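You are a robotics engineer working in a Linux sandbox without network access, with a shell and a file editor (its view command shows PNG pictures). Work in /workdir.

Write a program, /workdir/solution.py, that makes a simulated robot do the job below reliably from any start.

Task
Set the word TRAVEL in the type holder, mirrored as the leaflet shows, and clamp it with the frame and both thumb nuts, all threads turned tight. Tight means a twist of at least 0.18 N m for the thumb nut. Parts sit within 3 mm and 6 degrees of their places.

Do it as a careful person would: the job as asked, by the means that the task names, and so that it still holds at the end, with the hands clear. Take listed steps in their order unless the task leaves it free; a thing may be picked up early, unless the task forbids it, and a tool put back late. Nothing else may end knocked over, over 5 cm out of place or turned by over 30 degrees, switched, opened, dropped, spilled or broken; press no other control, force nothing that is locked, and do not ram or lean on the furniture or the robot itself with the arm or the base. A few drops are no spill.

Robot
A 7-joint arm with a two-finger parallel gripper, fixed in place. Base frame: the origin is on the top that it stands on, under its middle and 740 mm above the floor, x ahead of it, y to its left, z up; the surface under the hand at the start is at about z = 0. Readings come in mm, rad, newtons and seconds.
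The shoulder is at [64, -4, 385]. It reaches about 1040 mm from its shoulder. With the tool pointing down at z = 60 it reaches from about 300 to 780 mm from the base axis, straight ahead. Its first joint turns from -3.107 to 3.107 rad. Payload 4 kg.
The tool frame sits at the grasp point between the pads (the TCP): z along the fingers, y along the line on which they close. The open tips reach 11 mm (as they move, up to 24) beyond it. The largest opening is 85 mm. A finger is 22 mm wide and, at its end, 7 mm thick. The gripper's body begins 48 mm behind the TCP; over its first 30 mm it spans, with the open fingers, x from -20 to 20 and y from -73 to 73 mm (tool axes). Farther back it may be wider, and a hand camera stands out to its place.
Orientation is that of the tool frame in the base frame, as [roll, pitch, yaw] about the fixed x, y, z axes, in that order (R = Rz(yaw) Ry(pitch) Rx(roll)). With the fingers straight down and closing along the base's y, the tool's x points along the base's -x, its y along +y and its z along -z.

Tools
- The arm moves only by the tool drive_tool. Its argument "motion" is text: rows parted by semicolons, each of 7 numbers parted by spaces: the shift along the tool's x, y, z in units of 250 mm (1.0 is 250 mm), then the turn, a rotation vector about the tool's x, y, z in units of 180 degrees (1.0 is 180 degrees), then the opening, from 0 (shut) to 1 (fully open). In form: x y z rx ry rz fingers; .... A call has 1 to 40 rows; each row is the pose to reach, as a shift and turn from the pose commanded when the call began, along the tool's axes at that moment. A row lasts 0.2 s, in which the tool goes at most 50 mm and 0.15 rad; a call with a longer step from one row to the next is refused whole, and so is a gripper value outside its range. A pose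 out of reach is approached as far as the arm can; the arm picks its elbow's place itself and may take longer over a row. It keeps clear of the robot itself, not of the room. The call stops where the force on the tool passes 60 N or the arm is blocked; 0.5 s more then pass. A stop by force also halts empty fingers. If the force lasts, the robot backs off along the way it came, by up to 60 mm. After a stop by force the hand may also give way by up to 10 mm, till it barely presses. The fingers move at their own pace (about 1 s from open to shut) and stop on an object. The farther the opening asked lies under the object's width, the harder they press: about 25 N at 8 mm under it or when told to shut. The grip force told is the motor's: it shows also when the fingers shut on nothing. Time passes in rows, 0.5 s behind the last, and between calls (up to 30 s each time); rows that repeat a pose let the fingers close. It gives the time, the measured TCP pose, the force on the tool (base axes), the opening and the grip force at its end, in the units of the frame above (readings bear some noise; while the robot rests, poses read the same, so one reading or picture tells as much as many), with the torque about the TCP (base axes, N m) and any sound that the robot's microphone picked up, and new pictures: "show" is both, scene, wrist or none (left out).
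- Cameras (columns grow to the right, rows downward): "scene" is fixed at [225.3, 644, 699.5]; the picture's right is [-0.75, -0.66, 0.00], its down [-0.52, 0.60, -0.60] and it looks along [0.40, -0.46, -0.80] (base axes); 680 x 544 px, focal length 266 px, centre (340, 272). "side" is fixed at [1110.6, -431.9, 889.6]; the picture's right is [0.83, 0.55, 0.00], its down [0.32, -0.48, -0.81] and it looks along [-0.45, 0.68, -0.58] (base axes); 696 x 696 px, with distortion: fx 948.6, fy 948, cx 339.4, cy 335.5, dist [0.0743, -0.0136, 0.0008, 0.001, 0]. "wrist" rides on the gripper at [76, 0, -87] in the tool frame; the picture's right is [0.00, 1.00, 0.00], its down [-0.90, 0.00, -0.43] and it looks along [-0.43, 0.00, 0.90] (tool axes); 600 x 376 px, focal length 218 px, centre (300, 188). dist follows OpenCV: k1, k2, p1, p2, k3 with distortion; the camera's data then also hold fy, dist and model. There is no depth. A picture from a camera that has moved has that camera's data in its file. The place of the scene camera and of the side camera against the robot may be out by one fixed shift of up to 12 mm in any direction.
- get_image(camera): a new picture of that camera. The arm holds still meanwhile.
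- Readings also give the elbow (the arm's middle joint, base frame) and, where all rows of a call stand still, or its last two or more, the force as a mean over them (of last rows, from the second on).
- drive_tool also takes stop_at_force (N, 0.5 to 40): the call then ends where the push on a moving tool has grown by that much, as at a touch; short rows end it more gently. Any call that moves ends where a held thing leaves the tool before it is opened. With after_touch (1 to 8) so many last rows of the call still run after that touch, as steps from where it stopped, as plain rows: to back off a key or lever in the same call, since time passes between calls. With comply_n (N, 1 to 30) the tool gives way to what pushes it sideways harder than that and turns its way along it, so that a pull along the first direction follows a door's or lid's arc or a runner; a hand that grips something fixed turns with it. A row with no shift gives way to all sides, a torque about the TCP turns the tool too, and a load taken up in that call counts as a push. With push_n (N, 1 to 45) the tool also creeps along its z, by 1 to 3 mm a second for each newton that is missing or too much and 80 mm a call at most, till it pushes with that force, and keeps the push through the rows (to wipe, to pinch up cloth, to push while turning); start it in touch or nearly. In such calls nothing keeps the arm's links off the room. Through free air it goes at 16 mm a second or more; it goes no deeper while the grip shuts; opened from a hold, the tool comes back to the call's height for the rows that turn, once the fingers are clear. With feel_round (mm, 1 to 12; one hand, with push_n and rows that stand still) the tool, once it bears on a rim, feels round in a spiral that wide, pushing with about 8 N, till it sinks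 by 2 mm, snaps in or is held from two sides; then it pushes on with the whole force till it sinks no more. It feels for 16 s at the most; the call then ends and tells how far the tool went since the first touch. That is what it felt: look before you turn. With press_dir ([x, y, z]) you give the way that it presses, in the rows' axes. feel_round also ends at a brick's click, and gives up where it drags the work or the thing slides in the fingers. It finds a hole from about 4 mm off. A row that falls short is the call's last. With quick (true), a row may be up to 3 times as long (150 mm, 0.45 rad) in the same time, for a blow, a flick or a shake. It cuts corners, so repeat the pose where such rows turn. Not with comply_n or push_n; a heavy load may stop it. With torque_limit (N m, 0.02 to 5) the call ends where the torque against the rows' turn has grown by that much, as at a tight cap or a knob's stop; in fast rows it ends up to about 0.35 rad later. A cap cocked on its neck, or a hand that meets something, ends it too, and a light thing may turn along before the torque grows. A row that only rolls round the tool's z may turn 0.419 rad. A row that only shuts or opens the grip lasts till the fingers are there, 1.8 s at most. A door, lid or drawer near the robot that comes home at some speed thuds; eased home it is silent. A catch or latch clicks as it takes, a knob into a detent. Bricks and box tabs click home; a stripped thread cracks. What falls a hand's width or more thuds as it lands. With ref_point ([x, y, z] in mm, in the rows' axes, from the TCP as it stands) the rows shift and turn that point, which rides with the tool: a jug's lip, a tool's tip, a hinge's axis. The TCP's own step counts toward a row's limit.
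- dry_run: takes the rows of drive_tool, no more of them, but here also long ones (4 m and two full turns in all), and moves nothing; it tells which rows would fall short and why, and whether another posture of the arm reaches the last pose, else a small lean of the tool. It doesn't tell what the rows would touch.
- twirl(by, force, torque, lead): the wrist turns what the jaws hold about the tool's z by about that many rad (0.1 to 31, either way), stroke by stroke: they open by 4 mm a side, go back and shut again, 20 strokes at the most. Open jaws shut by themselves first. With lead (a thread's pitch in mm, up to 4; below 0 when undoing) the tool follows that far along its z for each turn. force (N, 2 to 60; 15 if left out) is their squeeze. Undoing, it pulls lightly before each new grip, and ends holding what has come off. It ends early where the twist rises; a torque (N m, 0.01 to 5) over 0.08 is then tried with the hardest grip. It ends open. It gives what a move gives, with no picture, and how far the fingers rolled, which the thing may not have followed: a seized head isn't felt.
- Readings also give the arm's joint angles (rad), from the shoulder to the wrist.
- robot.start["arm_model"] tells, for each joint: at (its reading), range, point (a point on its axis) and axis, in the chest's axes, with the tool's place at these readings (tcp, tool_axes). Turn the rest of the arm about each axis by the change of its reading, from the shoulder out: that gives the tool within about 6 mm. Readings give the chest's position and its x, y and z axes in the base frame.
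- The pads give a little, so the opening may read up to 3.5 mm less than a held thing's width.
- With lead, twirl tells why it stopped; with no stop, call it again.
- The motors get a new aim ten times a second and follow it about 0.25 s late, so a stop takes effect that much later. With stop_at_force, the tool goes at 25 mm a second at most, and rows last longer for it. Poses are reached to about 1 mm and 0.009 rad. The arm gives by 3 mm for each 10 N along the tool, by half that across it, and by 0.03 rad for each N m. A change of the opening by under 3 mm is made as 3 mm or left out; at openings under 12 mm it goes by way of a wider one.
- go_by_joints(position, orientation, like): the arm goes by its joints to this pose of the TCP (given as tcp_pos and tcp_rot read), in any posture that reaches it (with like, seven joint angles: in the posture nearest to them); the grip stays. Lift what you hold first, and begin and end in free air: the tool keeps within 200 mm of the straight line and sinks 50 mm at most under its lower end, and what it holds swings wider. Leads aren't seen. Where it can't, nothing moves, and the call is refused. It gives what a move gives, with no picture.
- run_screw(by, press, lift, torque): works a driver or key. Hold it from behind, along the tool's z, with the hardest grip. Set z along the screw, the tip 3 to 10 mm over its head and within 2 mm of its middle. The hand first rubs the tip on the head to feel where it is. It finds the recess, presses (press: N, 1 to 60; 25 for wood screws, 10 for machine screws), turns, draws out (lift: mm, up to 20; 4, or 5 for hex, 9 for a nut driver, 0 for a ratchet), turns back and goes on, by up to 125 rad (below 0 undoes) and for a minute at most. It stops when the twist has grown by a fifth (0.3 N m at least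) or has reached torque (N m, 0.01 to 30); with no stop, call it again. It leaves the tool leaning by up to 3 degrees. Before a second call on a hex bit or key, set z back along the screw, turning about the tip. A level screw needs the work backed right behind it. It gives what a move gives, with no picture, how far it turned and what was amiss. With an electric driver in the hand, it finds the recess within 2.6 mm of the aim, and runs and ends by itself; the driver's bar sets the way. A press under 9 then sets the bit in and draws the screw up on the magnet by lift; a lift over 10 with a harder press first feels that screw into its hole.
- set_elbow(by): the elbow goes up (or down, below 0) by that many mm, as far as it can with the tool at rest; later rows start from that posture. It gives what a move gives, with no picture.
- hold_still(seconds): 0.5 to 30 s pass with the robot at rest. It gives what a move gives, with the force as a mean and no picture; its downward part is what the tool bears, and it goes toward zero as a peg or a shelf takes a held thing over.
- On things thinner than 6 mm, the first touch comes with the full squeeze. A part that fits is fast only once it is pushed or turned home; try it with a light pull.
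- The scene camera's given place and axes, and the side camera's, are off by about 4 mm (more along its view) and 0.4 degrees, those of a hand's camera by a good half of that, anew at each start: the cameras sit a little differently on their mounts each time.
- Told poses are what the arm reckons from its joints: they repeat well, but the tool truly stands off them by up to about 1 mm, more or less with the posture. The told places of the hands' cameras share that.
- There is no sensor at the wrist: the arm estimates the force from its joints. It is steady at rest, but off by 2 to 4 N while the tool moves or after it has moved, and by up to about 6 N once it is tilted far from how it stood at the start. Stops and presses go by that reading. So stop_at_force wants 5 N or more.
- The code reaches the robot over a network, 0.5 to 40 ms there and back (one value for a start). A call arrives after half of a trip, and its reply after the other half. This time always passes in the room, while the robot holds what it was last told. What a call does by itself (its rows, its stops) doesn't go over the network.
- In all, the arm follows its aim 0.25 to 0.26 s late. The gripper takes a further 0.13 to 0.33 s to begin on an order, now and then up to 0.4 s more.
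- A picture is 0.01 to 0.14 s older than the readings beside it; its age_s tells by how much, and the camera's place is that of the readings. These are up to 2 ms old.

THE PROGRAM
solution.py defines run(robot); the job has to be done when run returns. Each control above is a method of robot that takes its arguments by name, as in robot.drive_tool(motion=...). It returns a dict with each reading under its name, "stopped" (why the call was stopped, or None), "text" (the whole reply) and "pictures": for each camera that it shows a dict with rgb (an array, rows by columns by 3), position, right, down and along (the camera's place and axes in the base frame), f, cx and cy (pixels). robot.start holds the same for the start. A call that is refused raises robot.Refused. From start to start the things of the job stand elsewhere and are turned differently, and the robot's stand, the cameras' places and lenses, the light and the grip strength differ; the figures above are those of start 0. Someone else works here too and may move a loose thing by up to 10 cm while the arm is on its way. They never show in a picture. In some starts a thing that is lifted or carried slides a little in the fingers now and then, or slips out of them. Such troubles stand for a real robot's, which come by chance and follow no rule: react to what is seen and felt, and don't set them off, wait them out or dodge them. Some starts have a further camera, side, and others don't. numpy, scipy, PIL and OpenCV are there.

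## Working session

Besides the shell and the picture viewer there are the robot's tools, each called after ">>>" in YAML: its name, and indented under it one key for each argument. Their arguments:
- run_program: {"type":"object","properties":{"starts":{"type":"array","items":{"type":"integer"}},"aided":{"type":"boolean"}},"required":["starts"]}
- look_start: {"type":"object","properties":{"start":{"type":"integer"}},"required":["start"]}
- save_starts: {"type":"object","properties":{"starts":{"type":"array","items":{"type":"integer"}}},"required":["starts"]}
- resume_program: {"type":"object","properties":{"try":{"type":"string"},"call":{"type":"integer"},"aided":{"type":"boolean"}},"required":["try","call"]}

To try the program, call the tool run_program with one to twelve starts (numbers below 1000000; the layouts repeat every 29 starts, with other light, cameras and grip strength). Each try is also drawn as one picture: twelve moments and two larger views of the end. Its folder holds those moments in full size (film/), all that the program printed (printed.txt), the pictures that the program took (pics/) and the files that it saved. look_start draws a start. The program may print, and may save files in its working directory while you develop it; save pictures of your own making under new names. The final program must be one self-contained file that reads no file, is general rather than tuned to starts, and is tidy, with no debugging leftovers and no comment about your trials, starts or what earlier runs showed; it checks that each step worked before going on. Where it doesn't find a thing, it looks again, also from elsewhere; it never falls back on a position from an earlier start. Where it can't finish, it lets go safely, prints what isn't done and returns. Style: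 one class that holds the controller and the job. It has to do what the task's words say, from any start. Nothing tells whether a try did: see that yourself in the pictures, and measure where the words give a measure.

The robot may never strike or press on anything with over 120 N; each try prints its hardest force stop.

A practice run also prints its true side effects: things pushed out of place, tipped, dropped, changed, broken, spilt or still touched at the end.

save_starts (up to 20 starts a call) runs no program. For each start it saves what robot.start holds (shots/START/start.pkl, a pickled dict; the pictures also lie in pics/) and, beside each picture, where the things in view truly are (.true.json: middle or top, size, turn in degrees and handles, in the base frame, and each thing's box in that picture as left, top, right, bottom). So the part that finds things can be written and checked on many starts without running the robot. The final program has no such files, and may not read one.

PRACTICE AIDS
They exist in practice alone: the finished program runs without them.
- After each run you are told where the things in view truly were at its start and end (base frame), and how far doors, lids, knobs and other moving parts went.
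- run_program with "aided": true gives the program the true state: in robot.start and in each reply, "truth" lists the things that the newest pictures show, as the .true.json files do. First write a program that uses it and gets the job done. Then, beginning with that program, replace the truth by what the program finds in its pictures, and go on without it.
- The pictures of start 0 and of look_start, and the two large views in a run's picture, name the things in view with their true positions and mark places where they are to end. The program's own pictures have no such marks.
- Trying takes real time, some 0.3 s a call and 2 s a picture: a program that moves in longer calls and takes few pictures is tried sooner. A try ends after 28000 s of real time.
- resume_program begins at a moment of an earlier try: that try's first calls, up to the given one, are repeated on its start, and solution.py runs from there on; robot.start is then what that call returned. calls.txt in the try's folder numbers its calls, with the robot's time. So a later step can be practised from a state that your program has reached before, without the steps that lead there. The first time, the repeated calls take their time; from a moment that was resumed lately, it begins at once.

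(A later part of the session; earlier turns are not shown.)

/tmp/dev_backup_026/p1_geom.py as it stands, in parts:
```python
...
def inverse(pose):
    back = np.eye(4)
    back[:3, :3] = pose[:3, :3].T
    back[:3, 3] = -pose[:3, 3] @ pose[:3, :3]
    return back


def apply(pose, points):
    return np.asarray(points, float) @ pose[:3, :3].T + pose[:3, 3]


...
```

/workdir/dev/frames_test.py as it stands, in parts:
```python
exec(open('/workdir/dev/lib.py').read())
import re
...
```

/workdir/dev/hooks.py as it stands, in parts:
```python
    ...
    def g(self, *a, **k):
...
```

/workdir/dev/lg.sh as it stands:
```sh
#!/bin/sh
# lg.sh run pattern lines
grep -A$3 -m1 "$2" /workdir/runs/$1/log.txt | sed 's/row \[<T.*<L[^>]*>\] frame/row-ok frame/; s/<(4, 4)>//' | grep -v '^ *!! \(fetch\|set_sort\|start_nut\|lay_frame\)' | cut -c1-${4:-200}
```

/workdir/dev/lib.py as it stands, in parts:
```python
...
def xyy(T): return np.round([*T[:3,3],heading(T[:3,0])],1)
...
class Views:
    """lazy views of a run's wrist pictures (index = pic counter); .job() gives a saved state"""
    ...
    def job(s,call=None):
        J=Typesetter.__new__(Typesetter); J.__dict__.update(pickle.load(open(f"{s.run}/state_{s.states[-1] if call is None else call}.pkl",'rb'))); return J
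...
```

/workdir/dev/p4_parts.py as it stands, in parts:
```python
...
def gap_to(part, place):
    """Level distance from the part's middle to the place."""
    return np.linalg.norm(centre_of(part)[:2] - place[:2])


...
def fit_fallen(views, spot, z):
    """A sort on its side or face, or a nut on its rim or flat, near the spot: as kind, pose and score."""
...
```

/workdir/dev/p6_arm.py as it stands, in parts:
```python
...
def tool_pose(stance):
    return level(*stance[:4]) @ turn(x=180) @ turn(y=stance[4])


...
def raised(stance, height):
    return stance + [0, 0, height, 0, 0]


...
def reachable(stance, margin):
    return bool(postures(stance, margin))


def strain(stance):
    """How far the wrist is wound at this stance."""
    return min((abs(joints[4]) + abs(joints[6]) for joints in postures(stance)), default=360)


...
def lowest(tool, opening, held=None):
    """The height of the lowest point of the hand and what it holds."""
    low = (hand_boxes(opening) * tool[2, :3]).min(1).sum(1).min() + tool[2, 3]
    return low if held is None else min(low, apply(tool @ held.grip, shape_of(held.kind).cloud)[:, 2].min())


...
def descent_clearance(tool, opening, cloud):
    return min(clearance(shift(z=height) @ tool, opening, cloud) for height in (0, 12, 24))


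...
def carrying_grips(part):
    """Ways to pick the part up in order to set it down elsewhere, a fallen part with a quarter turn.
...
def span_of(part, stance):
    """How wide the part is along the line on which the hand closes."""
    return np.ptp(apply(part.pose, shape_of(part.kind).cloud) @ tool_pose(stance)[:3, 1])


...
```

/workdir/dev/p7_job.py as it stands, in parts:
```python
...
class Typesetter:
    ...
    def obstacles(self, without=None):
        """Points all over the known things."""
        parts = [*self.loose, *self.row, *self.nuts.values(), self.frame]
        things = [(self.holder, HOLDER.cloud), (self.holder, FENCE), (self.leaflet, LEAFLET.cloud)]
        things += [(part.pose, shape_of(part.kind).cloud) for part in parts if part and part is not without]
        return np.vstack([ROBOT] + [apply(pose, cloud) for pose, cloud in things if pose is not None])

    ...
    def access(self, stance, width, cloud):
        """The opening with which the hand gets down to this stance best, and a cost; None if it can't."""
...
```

```bash
cd /workdir; dev/lg.sh 032_start137 "INJECT drop frame" 150 170 | grep -v '^ *\(-> None <\|find\|fetch\|recover\|check_holder\|feel\|release\)' | head -90
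```

```text
      INJECT drop frame [10.5 -0.2 70.2]
-> None row [] frame None nuts [] tight set()
set_sort [] t=1068 call=633 pic=215
      examine [[599.0, -44.8, 43.6]] t=1068 call=633 pic=215
      -> [<R [24.7, 0.2, 30.0] 0.4>] 
      survey [] t=1071 call=637 pic=217
      examine [[188.5, -284.1, 14.5]] t=1096 call=654 pic=224
        recognise_fallen [[<view>, <view>], [191.5, -287.1, 14.5]] t=1105 call=660 pic=226
      -> [<spot [-418.4, 116.6, 0.0] -45.1>] 
      examine [[790.4, 234.0, 14.5]] t=1105 call=660 pic=226
      -> [] 
      examine [[829.3, 242.9, 14.5]] t=1117 call=666 pic=228
      -> [] 
      survey [] t=1121 call=670 pic=230
      examine [[679.6, 248.9, 14.5]] t=1150 call=686 pic=237
      -> [] 
      examine [[191.5, -284.1, 14.5]] t=1154 call=690 pic=239
      STOP the arm was blocked (hand on something outside); the commanded pose is now the measured one 85.0
      !! examine: a move ended early (the arm was blocked (hand on something outside); the commanded pose is now the measured one)
      examine [[140.6, -254.2, 14.5]] t=1156 call=691 pic=239
      POSTURE [-85.  43.  -1. 139. -19.  -2. 117.] [-83.  43.   0. 139.   0.  -2.  98.]
      -> [] 
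      survey [] t=1167 call=696 pic=241
      examine [[658.6, 174.1, 14.5]] t=1197 call=714 pic=248
      -> [<nut [238.3, 113.8, 0.0] -45.1>] 
      examine [[556.8, 24.3, 14.5]] t=1202 call=718 pic=250
      -> [<nut [60.8, 78.9, 0.0] -45.1>] 
      examine [[440.0, -245.2, 14.5]] t=1208 call=725 pic=252
      -> [<F [-215.0, -31.2, 6.0] -13.2>] 
      examine [[496.9, -341.0, 14.5]] t=1213 call=730 pic=254
      -> [<K [-240.3, -140.4, 6.0] -13.5>] 
      examine [[188.5, -284.1, 14.5]] t=1216 call=734 pic=256
        recognise_fallen [[<view>, <view>], [188.5, -287.1, 14.5]] t=1221 call=739 pic=258
      -> [<spot [-420.5, 118.7, 0.0] -45.1>] 
      examine [[589.8, -56.5, 56.5]] t=1221 call=739 pic=258
      -> [<R [25.2, -0.6, 30.0] 0.3>] 
      examine [[766.4, 222.0, 14.5]] t=1229 call=744 pic=260
      -> [] 
    !! find: no T is to be found
-> None row-ok frame None nuts [] tight set()
lay_frame [] t=1244 call=755 pic=264
      examine_frame [<frame [-35.9, -75.4, 0.0] 135.0>] t=1244 call=755 pic=264
      -> [<frame [-32.4, -70.2, 15.3] 132.2>] 
    -> <frame [-32.4, -70.2, 15.3] 132.2> 
    pick [<frame [-32.4, -70.2, 15.3] 132.2>, [601.3, -148.2, 57.0, -3.6, -7.0], 36, 48] t=1248 call=759 pic=266
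      -> 0.32 tcp(H) [-30.6, -75.4, 57.3] F(H) [-1.6, 0.6, -0.5] w 48.4 
  measure_held [] t=1265 call=765 pic=266
  -> None grip [-2.02, 0.0, 44.33] pitch 2.4 truth-est(tool) [0.8, -2.0, -2.5] tilt 5
  -> 7.23 tcp(H) [-0.2, -0.2, 72.6] F(H) [-0.2, -2.1, -1.2] w 35.9 stopped in row 11: the force on the tool
  measure_held [] t=1270 call=769 pic=267
  !! measure_held: the frame sits badly in the fingers
  set_down [[601.3, -148.2, 57.0, -3.6, -7.0]] t=1271 call=771 pic=268
    -> 3.92 tcp(H) [-30.1, -76.1, 56.9] F(H) [-2.6, 1.5, 5.1] w 35.9 
    -> <frame [-35.0, -70.6, 13.1] 132.3> tcp(H) [-30.5, -75.3, 83.1] F(H) [-2.1, 0.5, -1.2] w 44.1 
-> None row-ok frame None nuts [] tight set()
lay_frame [] t=1291 call=783 pic=270
      examine_frame [<frame [-35.0, -70.6, 13.1] 132.3>] t=1291 call=783 pic=270
      -> [<frame [-32.6, -70.8, 15.4] 131.5>] 
    -> <frame [-32.6, -70.8, 15.4] 131.5> 
    pick [<frame [-32.6, -70.8, 15.4] 131.5>, [601.5, -148.8, 57.1, -4.2, -6.8], 36, 48] t=1297 call=787 pic=272
      -> -0.27 tcp(H) [-30.8, -75.8, 56.8] F(H) [-1.9, -1.2, 0.5] w 48.4 
  measure_held [] t=1314 call=793 pic=272
  -> None grip [-0.74, 0.0, 42.63] pitch 0.6 truth-est(tool) [0.1, -2.0, -0.7] tilt 6
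  -> 15.06 tcp(H) [-0.1, 0.1, 78.7] F(H) [-1.3, 0.6, -1.9] w 35.9 stopped in row 8: the force on the tool 
  measure_held [] t=1318 call=797 pic=273
  !! measure_held: the frame sits badly in the fingers
  set_down [[601.5, -148.8, 57.1, -4.2, -6.8]] t=1319 call=799 pic=274
    -> 4.03 tcp(H) [-31.0, -76.1, 57.1] F(H) [-3.2, 0.5, -2.6] w 35.9 stopped in row 3: the force on the tool 
    -> <frame [-34.9, -71.7, 14.9] 131.7> tcp(H) [-31.3, -76.2, 87.0] F(H) [-3.1, -1.0, -2.2] w 44.1 
-> None row-ok frame None nuts [] tight set()
lay_frame [] t=1339 call=811 pic=276
      examine_frame [<frame [-34.9, -71.7, 14.9] 131.7>] t=1339 call=811 pic=276
      -> [<frame [-32.0, -70.6, 15.4] 131.0>] 
    -> <frame [-32.0, -70.6, 15.4] 131.0> 
    pick [<frame [-32.0, -70.6, 15.4] 131.0>, [601.7, -148.2, 57.1, -4.6, -6.8], 36, 48] t=1344 call=815 pic=278
      -> 0.20 tcp(H) [-30.5, -75.8, 57.3] F(H) [-2.4, -1.0, -1.0] w 48.0 
  measure_held [] t=1359 call=821 pic=278
  -> None grip [0.79, 0.0, 42.97] pitch -2.2 truth-est(tool) [0.0, -1.1, -0.5] tilt 3
  -> 9.43 tcp(H) [0.9, -0.5, 73.4] F(H) [-1.9, 0.5, -2.7] w 35.9 stopped in row 11: the force on the tool
  measure_held [] t=1364 call=825 pic=279
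  !! measure_held: the frame sits badly in the fingers
  set_down [[601.7, -148.2, 57.1, -4.6, -6.8]] t=1365 call=827 pic=280
    -> 8.50 tcp(H) [-30.8, -75.5, 61.6] F(H) [-3.6, -0.2, -2.7] w 35.9 stopped in row 23: the force on the tool
    -> <frame [-33.6, -72.2, 18.8] 131.0> tcp(H) [-30.3, -75.6, 91.2] F(H) [-1.1, -0.5, -0.3] w 44.5 
-> None row-ok frame None nuts [] tight set()
lay_frame [] t=1383 call=838 pic=282
      examine_frame [<frame [-33.6, -72.2, 18.8] 131.0>] t=1383 call=838 pic=282
      -> [<frame [-33.7, -70.6, 15.1] 130.8>] 
    -> <frame [-33.7, -70.6, 15.1] 130.8> 
    pick [<frame [-33.7, -70.6, 15.1] 130.8>, [600.4, -149.4, 56.8, -4.8, -6.7], 36, 48] t=1388 call=842 pic=284
```

```bash
cd /workdir; dev/lg.sh 032_start130 "INJECT drop nut" 190 150 | grep '^ *\(-> \[\|pick\|set_down\|!!\|INJ\|-> <nut\)' | head -70
```

```text
      INJECT drop nut [108.2 -25.3  61.1]
      -> [<nut [166.5, -115.7, 0.0] -45.1>] 
    -> <nut [166.5, -115.7, 0.0] -45.1> 
      pick [<nut [166.5, -115.7, 0.0] -45.1>, [802.5, -2.6, 29.8, 0.0, 5.0], 26, 38] t=981 call=509 pic=146
      !! pick: the nut has left the fingers
    !! shift_part: the nut has left the fingers
      -> [] 
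      -> [<nut [194.4, -91.2, 14.0] -45.1 fallen>] 
    -> <nut [194.4, -91.2, 14.0] -45.1 fallen> 
      pick [<nut [194.4, -91.2, 14.0] -45.1 fallen>, [794.4, 41.5, 24.7, -30.0, 55.0], 26, 38.71] t=1020 call=536 pic=154
      set_down [[708.1, -101.2, 27.5, -90.0, -35.0]] t=1035 call=544 pic=154
        -> <nut [35.9, -109.8, 13.3] -44.7 fallen> tcp(H) [28.6, -117.6, 54.0] F(H) [-1.7, -1.3, -1.7] w 34.8 
        -> [nut, ] 
      -> [<nut [38.5, -111.6, 13.5] 135.0 fallen>] 
    -> <nut [38.5, -111.6, 13.5] 135.0 fallen> 
      pick [<nut [38.5, -111.6, 13.5] 135.0 fallen>, [711.0, -81.3, 34.4, -89.9, 0.0], 26, 38] t=1100 call=573 pic=162
      set_down [[662.7, -105.4, 33.6, -29.9, 0.0]] t=1110 call=578 pic=162
        -> <nut [-3.4, -97.7, 13.5] -165.2 fallen> tcp(H) [-6.6, -88.2, 59.2] F(H) [-0.2, 0.4, -1.2] w 33.9 
        -> [nut, ] 
      -> [<nut [-3.6, -98.6, 12.6] -165.1 fallen>] 
    -> <nut [-3.6, -98.6, 12.6] -165.1 fallen> 
      pick [<nut [-3.6, -98.6, 12.6] -165.1 fallen>, [664.3, -106.4, 33.5, -30.1, 0.0], 26, 38] t=1159 call=602 pic=170
      set_down [[703.1, -137.2, 33.6, -30.1, 0.0]] t=1170 call=607 pic=170
        -> <nut [2.3, -148.3, 12.4] -165.4 fallen> tcp(H) [-0.1, -139.0, 59.4] F(H) [-1.3, 0.2, -1.0] w 33.9 
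        -> [nut, ] 
      -> [<nut [2.0, -147.4, 13.4] -164.4 fallen>] 
    -> <nut [2.0, -147.4, 13.4] -164.4 fallen> 
      pick [<nut [2.0, -147.4, 13.4] -164.4 fallen>, [702.7, -137.0, 34.3, -29.4, 0.0], 26, 38] t=1221 call=631 pic=178
      set_down [[662.7, -113.9, 33.6, -29.4, 0.0]] t=1232 call=636 pic=178
        -> <nut [-9.4, -103.2, 13.6] -164.6 fallen> tcp(H) [-11.7, -94.8, 64.4] F(H) [1.7, -0.1, -1.3] w 33.9 
        -> [nut, ] 
      -> [<nut [-10.0, -104.0, 12.6] -165.1 fallen>] 
    -> <nut [-10.0, -104.0, 12.6] -165.1 fallen> 
      pick [<nut [-10.0, -104.0, 12.6] -165.1 fallen>, [663.6, -114.7, 33.4, -30.1, 0.0], 26, 38] t=1278 call=660 pic=186
      set_down [[698.8, -154.1, 33.6, -30.1, 0.0]] t=1289 call=666 pic=186
        -> <nut [-13.2, -156.9, 12.6] -165.4 fallen> tcp(H) [-14.8, -148.7, 63.5] F(H) [-0.8, 0.6, -2.6] w 33.9 
        -> [nut, ] 
      -> [<nut [-13.0, -156.1, 13.4] -164.9 fallen>] 
    -> <nut [-13.0, -156.1, 13.4] -164.9 fallen> 
      pick [<nut [-13.0, -156.1, 13.4] -164.9 fallen>, [698.2, -153.7, 34.2, -29.8, 0.0], 26, 38] t=1340 call=690 pic=194
      set_down [[652.2, -145.7, 33.6, -29.8, 0.0]] t=1352 call=696 pic=194
        -> <nut [-39.6, -117.4, 13.4] -165.0 fallen> tcp(H) [-41.8, -108.8, 64.3] F(H) [-0.4, 1.1, -0.1] w 33.9 
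        -> [nut, ] 
      -> [<nut [-40.0, -118.0, 13.5] -164.4 fallen>] 
    -> <nut [-40.0, -118.0, 13.5] -164.4 fallen> 
      pick [<nut [-40.0, -118.0, 13.5] -164.4 fallen>, [652.2, -146.0, 34.3, -29.4, 0.0], 26, 38] t=1408 call=720 pic=202
      set_down [[626.7, -192.4, 33.6, -29.4, 0.0]] t=1418 call=725 pic=202
        -> <nut [-90.5, -133.2, 13.3] -164.6 fallen> tcp(H) [-93.1, -124.3, 64.7] F(H) [0.7, -0.0, -1.5] w 33.9 
        -> [nut, ] 
      -> [<nut [-90.1, -132.6, 12.7] -164.4 fallen>] 
    -> <nut [-90.1, -132.6, 12.7] -164.4 fallen> 
      pick [<nut [-90.1, -132.6, 12.7] -164.4 fallen>, [611.9, -183.1, 27.4, -29.4, 45.0], 26, 38] t=1466 call=748 pic=210
      set_down [[676.9, -179.5, 26.6, -104.4, -45.0]] t=1480 call=755 pic=210
        -> <nut [-36.1, -143.2, 0.3] 120.8> tcp(H) [-48.3, -150.5, 52.4] F(H) [-1.8, -0.6, -1.1] w 34.5 
      -> [<nut [-35.5, -142.9, 0.0] -45.1>] 
    -> <nut [-35.5, -142.9, 0.0] -45.1> 
    pick [<nut [-35.5, -142.9, 0.0] -45.1>, [680.9, -164.8, 27.4, -15.0, 0.0], 26, 38] t=1517 call=777 pic=214
  -> <nut [95.5, 0.1, 34.4] -167.2> tcp(H) [93.8, -0.2, 93.5] F(H) [-1.5, 0.8, -2.4] w 34.5 
      -> [<F [-190.3, 3.5, 6.0] -0.5>] 
```

```bash
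cd /workdir; cat > /tmp/t.py <<'E'
exec(open('/workdir/dev/lib.py').read())
V=Views('032_start130'); print(V.states)
J=V.job([s for s in V.states if s<600][-1]); H=J.holder; J.missed=[]
for k,pl in ((162,(38.5,-111.6)),(170,(-3.6,-98.6)),(178,(2.0,-147.4)),(202,(-40,-118))):
    vs=[V[j] for j in range(k-7,k-1)]
    place=apply(H,[*pl,0]); kind,pose,sc=fit_fallen(vs,place[:2],-4)
    part=SimpleNamespace(kind=kind,pose=pose); print(k,kind,sc,xyy(inverse(H)@pose),pose[:3,2])
    J.loose=[p for p in J.loose if gap_to(p,place)>100]
    cloud=J.obstacles(part)
    for cost,st,w,a in carrying_grips(part):
        if a:
            t=tool_pose(st); print('  ',round(cost,1),st.round(),a,'reach',reachable(st,2),reachable(raised(st,45),2),'strain',round(strain(st)),'low',round(lowest(t,w+10),1),'clear',round(descent_clearance(t,w+6,cloud),1),J.access(st,max(w,span_of(part,st)),cloud))
E
python /tmp/t.py
```

```text
[0, 20, 73, 117, 140, 163, 225, 413, 434, 460, 481, 501, 523, 773, 803, 828, 879]
162 sort 0.5124967139676119 [  51.1 -104.7    9.1 -145.1] [-0.19 -0.98  0.  ]
   13.7 [ 710. -103.   28. -101.  -45.] 90 reach True True strain 100 low 3.2 clear 20.0 (np.float64(32.000000000000114), np.float64(0.9988445463166988))
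   13.7 [ 710. -103.   28.   79.   45.] -90 reach True True strain 168 low 3.2 clear 20.0 (np.float64(32.000000000000114), np.float64(1.6790552183365404))
   13.7 [ 710. -101.   29. -101.  -35.] 90 reach True True strain 96 low 3.9 clear 20.0 (np.float64(32.000000000000114), np.float64(0.962953090789201))
   13.7 [ 710. -104.   26.   79.   55.] -90 reach True True strain 174 low 3.3 clear 20.0 (np.float64(32.000000000000114), np.float64(1.742766163040732))
   13.7 [ 710. -102.   29. -101.  -40.] 90 reach True True strain 98 low 3.5 clear 20.0 (np.float64(32.000000000000114), np.float64(0.9780095251396165))
   13.7 [ 710. -104.   27.   79.   50.] -90 reach True True strain 172 low 3.2 clear 20.0 (np.float64(32.000000000000114), np.float64(1.7170861851762016))
170 sort 0.43877627059498003 [   4.  -100.1    7.8  154.9] [-0.96 -0.28  0.  ]
   13.7 [ 653. -114.   26.   16.   45.] -90 reach True True strain 52 low 1.9 clear -10.6 None
   13.7 [ 653. -114.   26. -164.  -45.] 90 reach False False strain 360 low 1.9 clear -10.6 None
   13.7 [ 655. -113.   28. -164.  -35.] 90 reach True True strain 146 low 2.6 clear -5.4 None
   13.7 [ 651. -114.   25.   16.   55.] -90 reach True True strain 44 low 2.0 clear -15.2 None
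   13.7 [ 654. -114.   27. -164.  -40.] 90 reach True True strain 216 low 2.2 clear -8.3 None
   13.7 [ 652. -114.   25.   16.   50.] -90 reach True True strain 46 low 1.9 clear -13.3 None
178 sort 0.6856329392407506 [   2.  -140.5   21.5   98.7] [ 0.  0. -1.]
   8.3 [ 694. -152.   25.   54.   55.] -90 reach True True strain 155 low 2.7 clear 20.0 (28, np.float64(1.5453857383853478))
   8.3 [ 717. -121.   25.  234.   55.] -90 reach False False strain 360 low 2.7 clear -2.5 None
   8.5 [ 716. -122.   26.  234.   50.] -90 reach False False strain 360 low 1.9 clear 7.7 None
   8.5 [ 695. -151.   26.   54.   50.] -90 reach True True strain 161 low 1.9 clear 20.0 (28, np.float64(1.6121731297477158))
   8.7 [ 714. -125.   28.   54.  -35.] 90 reach False False strain 360 low 1.9 clear 4.2 None
   8.7 [ 697. -149.   28.  234.  -35.] 90 reach True True strain 111 low 1.9 clear 20.0 (np.float64(28.000000000000114), np.float64(1.1074272233467628))
   8.7 [ 696. -150.   27.   54.   45.] -90 reach True True strain 170 low 2.5 clear 20.0 (28, np.float64(1.695526421394639))
   8.7 [ 696. -150.   27.  234.  -45.] 90 reach True True strain 110 low 2.5 clear 17.3 (np.float64(28.000000000000114), np.float64(1.0975118073498862))
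   8.7 [ 715. -123.   27.  234.   45.] -90 reach False False strain 360 low 2.5 clear 18.3 None
   8.7 [ 715. -123.   27.   54.  -45.] 90 reach False False strain 360 low 2.5 clear -12.7 None
   8.7 [ 696. -149.   28.  234.  -40.] 90 reach True True strain 110 low 2.5 clear 20.0 (np.float64(28.000000000000114), np.float64(1.1017021401365117))
   8.7 [ 715. -124.   28.   54.  -40.] 90 reach False False strain 360 low 2.5 clear -3.9 None
   9.3 [ 722. -149.   25.  144.   55.] -90 reach False False strain 360 low 2.7 clear 20.0 None
   9.3 [ 689. -125.   25.  -36.   55.] -90 reach True True strain 46 low 2.7 clear -18.4 None
   9.5 [ 721. -148.   26.  144.   45.] -90 reach False False strain 360 low 2.0 clear 20.0 None
   9.5 [ 721. -148.   26.  -36.  -45.] 90 reach False False strain 360 low 2.0 clear 20.0 None
   9.5 [ 691. -126.   26.  -36.   45.] -90 reach True True strain 60 low 2.0 clear -12.5 None
   9.5 [ 691. -126.   26.  144.  -45.] 90 reach True True strain 214 low 2.0 clear -22.4 None
   9.5 [ 722. -148.   26.  144.   50.] -90 reach False False strain 360 low 2.6 clear 20.0 None
   9.5 [ 690. -125.   26.  -36.   50.] -90 reach True True strain 51 low 2.6 clear -18.5 None
   9.8 [ 720. -147.   27.  -36.  -40.] 90 reach False False strain 360 low 2.2 clear 20.0 None
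   9.8 [ 691. -126.   27.  144.  -40.] 90 reach True True strain 212 low 2.2 clear -22.3 None
   9.9 [ 719. -147.   29.  -36.  -35.] 90 reach False False strain 360 low 3.3 clear 20.0 None
   9.9 [ 692. -127.   29.  144.  -35.] 90 reach True True strain 150 low 3.3 clear -14.5 None
   19.4 [ 721. -116.   28.  234.   45.] -90 reach False False strain 360 low 3.2 clear 12.3 None
   19.4 [ 690. -157.   28.   54.   45.] -90 reach True True strain 170 low 3.2 clear 20.0 (28, np.float64(1.6961365667593395))
   20.1 [ 721. -115.   26.  234.   50.] -90 reach False False strain 360 low 1.8 clear 1.7 None
   20.1 [ 690. -158.   26.   54.   50.] -90 reach True True strain 161 low 1.8 clear 20.0 (28, np.float64(1.6143082182333466))
   24.9 [ 726. -152.   28.  144.   45.] -90 reach False False strain 360 low 3.4 clear 20.0 None
   24.9 [ 685. -121.   28.  -36.   45.] -90 reach True True strain 58 low 3.4 clear -13.9 None
   27.1 [ 727. -152.   26.  144.   50.] -90 reach False False strain 360 low 2.0 clear 20.0 None
   27.1 [ 684. -121.   26.  -36.   50.] -90 reach True True strain 50 low 2.0 clear -18.4 None
202 sort 0.6698577802506287 [ -40.  -111.4   20.   -81.6] [-0. -0. -1.]
   8.3 [ 667. -131.   24. -127.   55.] -90 reach False False strain 360 low 1.3 clear 11.2 None
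   8.3 [ 644. -161.   24.   53.   55.] -90 reach True True strain 146 low 1.3 clear -7.0 None
   8.5 [ 645. -160.   24.   53.   50.] -90 reach True True strain 151 low 0.4 clear 1.8 None
   8.5 [ 666. -132.   24. -127.   50.] -90 reach False False strain 360 low 0.4 clear 13.1 None
   8.7 [ 647. -158.   26. -127.  -35.] 90 reach True True strain 105 low 0.5 clear 0.8 None
   8.7 [ 664. -134.   26.   53.  -35.] 90 reach True True strain 74 low 0.5 clear 16.7 None
   8.7 [ 665. -132.   26. -127.   45.] -90 reach False False strain 360 low 1.0 clear 14.7 None
   8.7 [ 665. -132.   26.   53.  -45.] 90 reach False False strain 360 low 1.0 clear 10.3 None
   8.7 [ 646. -159.   26. -127.  -45.] 90 reach True True strain 104 low 1.0 clear -10.9 None
   8.7 [ 646. -159.   26.   53.   45.] -90 reach True True strain 158 low 1.0 clear 11.7 (np.float64(28.000000000000114), np.float64(1.5832478813572806))
   8.7 [ 665. -133.   26.   53.  -40.] 90 reach False False strain 360 low 1.0 clear 15.8 None
   8.7 [ 646. -159.   26. -127.  -40.] 90 reach True True strain 104 low 1.0 clear -7.3 None
   9.3 [ 672. -158.   24. -217.   55.] -90 reach False False strain 360 low 1.2 clear 20.0 None
   9.3 [ 639. -134.   24.  -37.   55.] -90 reach True True strain 41 low 1.2 clear -15.9 None
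   9.5 [ 670. -157.   25. -217.   45.] -90 reach False False strain 360 low 0.5 clear 20.0 None
   9.5 [ 670. -157.   25.  -37.  -45.] 90 reach False False strain 360 low 0.5 clear 20.0 None
   9.5 [ 640. -135.   25. -217.  -45.] 90 reach False False strain 360 low 0.5 clear -19.2 None
   9.5 [ 640. -135.   25.  -37.   45.] -90 reach True True strain 42 low 0.5 clear -13.0 None
   9.5 [ 671. -158.   25. -217.   50.] -90 reach False False strain 360 low 1.1 clear 20.0 None
   9.5 [ 640. -134.   25.  -37.   50.] -90 reach True True strain 38 low 1.1 clear -17.2 None
   9.8 [ 670. -157.   26.  -37.  -40.] 90 reach False False strain 360 low 0.8 clear 20.0 None
   9.8 [ 641. -135.   26. -217.  -40.] 90 reach False True strain 360 low 0.8 clear -12.8 None
   9.9 [ 669. -156.   27.  -37.  -35.] 90 reach False False strain 360 low 1.8 clear 20.0 None
   9.9 [ 642. -136.   27. -217.  -35.] 90 reach True True strain 211 low 1.8 clear -5.7 None
   19.4 [ 640. -166.   26.   53.   45.] -90 reach True True strain 159 low 1.7 clear 5.7 (np.float64(28.000000000000114), np.float64(1.5874863259536527))
   19.4 [ 671. -125.   26. -127.   45.] -90 reach False False strain 360 low 1.7 clear 13.4 None
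   20.1 [ 639. -167.   24.   53.   50.] -90 reach True True strain 152 low 0.3 clear -3.5 None
   20.1 [ 671. -124.   24. -127.   50.] -90 reach False False strain 360 low 0.3 clear 11.6 None
   24.9 [ 676. -161.   26. -217.   45.] -90 reach False False strain 360 low 1.9 clear 20.0 None
   24.9 [ 635. -130.   26.  -37.   45.] -90 reach True True strain 41 low 1.9 clear -9.2 None
   27.1 [ 677. -162.   24. -217.   50.] -90 reach False False strain 360 low 0.5 clear 20.0 None
   27.1 [ 634. -130.   24.  -37.   50.] -90 reach True True strain 39 low 0.5 clear -12.2 None
```

```bash
cd /workdir; cat > /tmp/t.py <<'E'
exec(open('/workdir/dev/lib.py').read())
V=Views('032_start130')
J=V.job(523); H=J.holder; J.missed=[]
for k,pl in ((160,(38.5,-104)),(168,(-3.6,-92)),(176,(2.0,-140)),(200,(-40,-111))):
    vs=[V[j] for j in range(k-5,k+1)]
    place=apply(H,[*pl,0]); kind,pose,sc=fit_fallen(vs,place[:2],-4)
    part=SimpleNamespace(kind=kind,pose=pose); print(k,kind,round(sc,2),xyy(inverse(H)@pose),pose[:3,2])
    J.loose=[p for p in J.loose if gap_to(p,place)>250]
    cloud=J.obstacles(part)
    for cost,st,w,a in [g for g in carrying_grips(part) if g[3]][:12]:
            t=tool_pose(st); print('  ',round(cost,1),st.round(),a,'reach',reachable(st,2),reachable(raised(st,45),2),'strain',round(strain(st)),'low',round(lowest(t,w+10),1),'clear',round(descent_clearance(t,w+6,cloud),1),bool(J.access(st,max(w,span_of(part,st)),cloud)))
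E
python /tmp/t.py | cut -c1-130
```

```text
160 nut 0.95 [  38.5 -111.6   13.5  135. ] [-0.  1.  0.]
   8.2 [ 711.  -66.   28. -270.  -35.] 90 reach True True strain 98 low 3.1 clear -1.2 False
   8.2 [ 711.  -66.   28. -270.  -35.] 90 reach True True strain 98 low 3.1 clear -1.2 False
   8.2 [711. -66.  28.  90. -35.] 90 reach True True strain 98 low 3.1 clear -1.2 False
   8.6 [711. -63.  25. -90.  55.] -90 reach True True strain 180 low 3.0 clear -13.4 False
   8.6 [711. -63.  25. -90.  55.] -90 reach True True strain 180 low 3.0 clear -13.4 False
   8.6 [711. -63.  25. -90.  55.] -90 reach True True strain 180 low 3.0 clear -13.4 False
   8.7 [711. -65.  28.  90. -40.] 90 reach True True strain 99 low 3.5 clear -3.4 False
   8.7 [ 711.  -65.   28. -270.  -40.] 90 reach True True strain 99 low 3.5 clear -3.4 False
   8.7 [ 711.  -65.   28. -270.  -40.] 90 reach True True strain 99 low 3.5 clear -3.4 False
   9.5 [711. -63.  27. -90.  50.] -90 reach True True strain 176 low 3.4 clear -10.4 False
   9.5 [711. -63.  27. -90.  50.] -90 reach True True strain 176 low 3.4 clear -10.4 False
   9.5 [711. -63.  27. -90.  50.] -90 reach True True strain 176 low 3.4 clear -10.4 False
168 nut 0.91 [  -3.6  -98.6   12.6 -165.2] [-0.87  0.5   0.  ]
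   8.2 [ 651.  -99.   27. -210.  -35.] 90 reach True True strain 207 low 2.2 clear -0.8 False
   8.2 [ 651.  -99.   27. -210.  -35.] 90 reach True True strain 207 low 2.2 clear -0.8 False
   8.2 [651. -99.  27. 150. -35.] 90 reach True True strain 207 low 2.2 clear -0.8 False
   8.6 [648. -97.  24. -30.  55.] -90 reach True True strain 36 low 2.1 clear -17.5 False
   8.6 [648. -97.  24. -30.  55.] -90 reach True True strain 36 low 2.1 clear -17.5 False
   8.6 [648. -97.  24. -30.  55.] -90 reach True True strain 36 low 2.1 clear -17.5 False
   8.7 [ 650.  -98.   27. -210.  -40.] 90 reach False True strain 360 low 2.6 clear -4.6 False
   8.7 [ 650.  -98.   27. -210.  -40.] 90 reach False True strain 360 low 2.6 clear -4.6 False
   8.7 [650. -98.  27. 150. -40.] 90 reach False True strain 360 low 2.6 clear -4.6 False
   9.5 [648. -97.  26. -30.  50.] -90 reach True True strain 34 low 2.5 clear -13.1 False
   9.5 [648. -97.  26. -30.  50.] -90 reach True True strain 34 low 2.5 clear -13.1 False
   9.5 [648. -97.  26. -30.  50.] -90 reach True True strain 34 low 2.5 clear -13.1 False
176 nut 0.93 [   1.9 -147.4   13.4 -164.6] [-0.87  0.49  0.  ]
   8.2 [ 689. -130.   28. -210.  -35.] 90 reach True True strain 202 low 3.0 clear -15.2 False
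   8.2 [ 689. -130.   28. -210.  -35.] 90 reach True True strain 202 low 3.0 clear -15.2 False
   8.2 [ 689. -130.   28.  150.  -35.] 90 reach True True strain 202 low 3.0 clear -15.2 False
   8.6 [ 687. -128.   25.  -30.   55.] -90 reach True True strain 30 low 2.9 clear -18.5 False
   8.6 [ 687. -128.   25.  -30.   55.] -90 reach True True strain 30 low 2.9 clear -18.5 False
   8.6 [ 687. -128.   25.  -30.   55.] -90 reach True True strain 30 low 2.9 clear -18.5 False
   8.7 [ 688. -129.   28.  150.  -40.] 90 reach True True strain 203 low 3.5 clear -22.1 False
   8.7 [ 688. -129.   28. -210.  -40.] 90 reach True True strain 203 low 3.5 clear -22.1 False
   8.7 [ 688. -129.   28. -210.  -40.] 90 reach True True strain 203 low 3.5 clear -22.1 False
   9.5 [ 686. -128.   27.  -30.   50.] -90 reach True True strain 34 low 3.3 clear -18.4 False
   9.5 [ 686. -128.   27.  -30.   50.] -90 reach True True strain 34 low 3.3 clear -18.4 False
   9.5 [ 686. -128.   27.  -30.   50.] -90 reach True True strain 34 low 3.3 clear -18.4 False
200 nut 0.94 [ -40.  -118.    13.4 -164.4] [-0.87  0.49  0.  ]
   8.2 [ 639. -138.   28. -209.  -35.] 90 reach False True strain 360 low 3.0 clear -3.9 False
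   8.2 [ 639. -138.   28. -209.  -35.] 90 reach False True strain 360 low 3.0 clear -3.9 False
   8.2 [ 639. -138.   28.  151.  -35.] 90 reach False True strain 360 low 3.0 clear -3.9 False
   8.6 [ 636. -137.   25.  -29.   55.] -90 reach True True strain 29 low 2.9 clear -14.6 False
   8.6 [ 636. -137.   25.  -29.   55.] -90 reach True True strain 29 low 2.9 clear -14.6 False
   8.6 [ 636. -137.   25.  -29.   55.] -90 reach True True strain 29 low 2.9 clear -14.6 False
   8.7 [ 638. -138.   28.  151.  -40.] 90 reach False False strain 360 low 3.5 clear -8.0 False
   8.7 [ 638. -138.   28. -209.  -40.] 90 reach False False strain 360 low 3.5 clear -8.0 False
   8.7 [ 638. -138.   28. -209.  -40.] 90 reach False False strain 360 low 3.5 clear -8.0 False
   9.5 [ 636. -137.   27.  -29.   50.] -90 reach True True strain 27 low 3.3 clear -8.7 False
   9.5 [ 636. -137.   27.  -29.   50.] -90 reach True True strain 27 low 3.3 clear -8.7 False
   9.5 [ 636. -137.   27.  -29.   50.] -90 reach True True strain 27 low 3.3 clear -8.7 False
```

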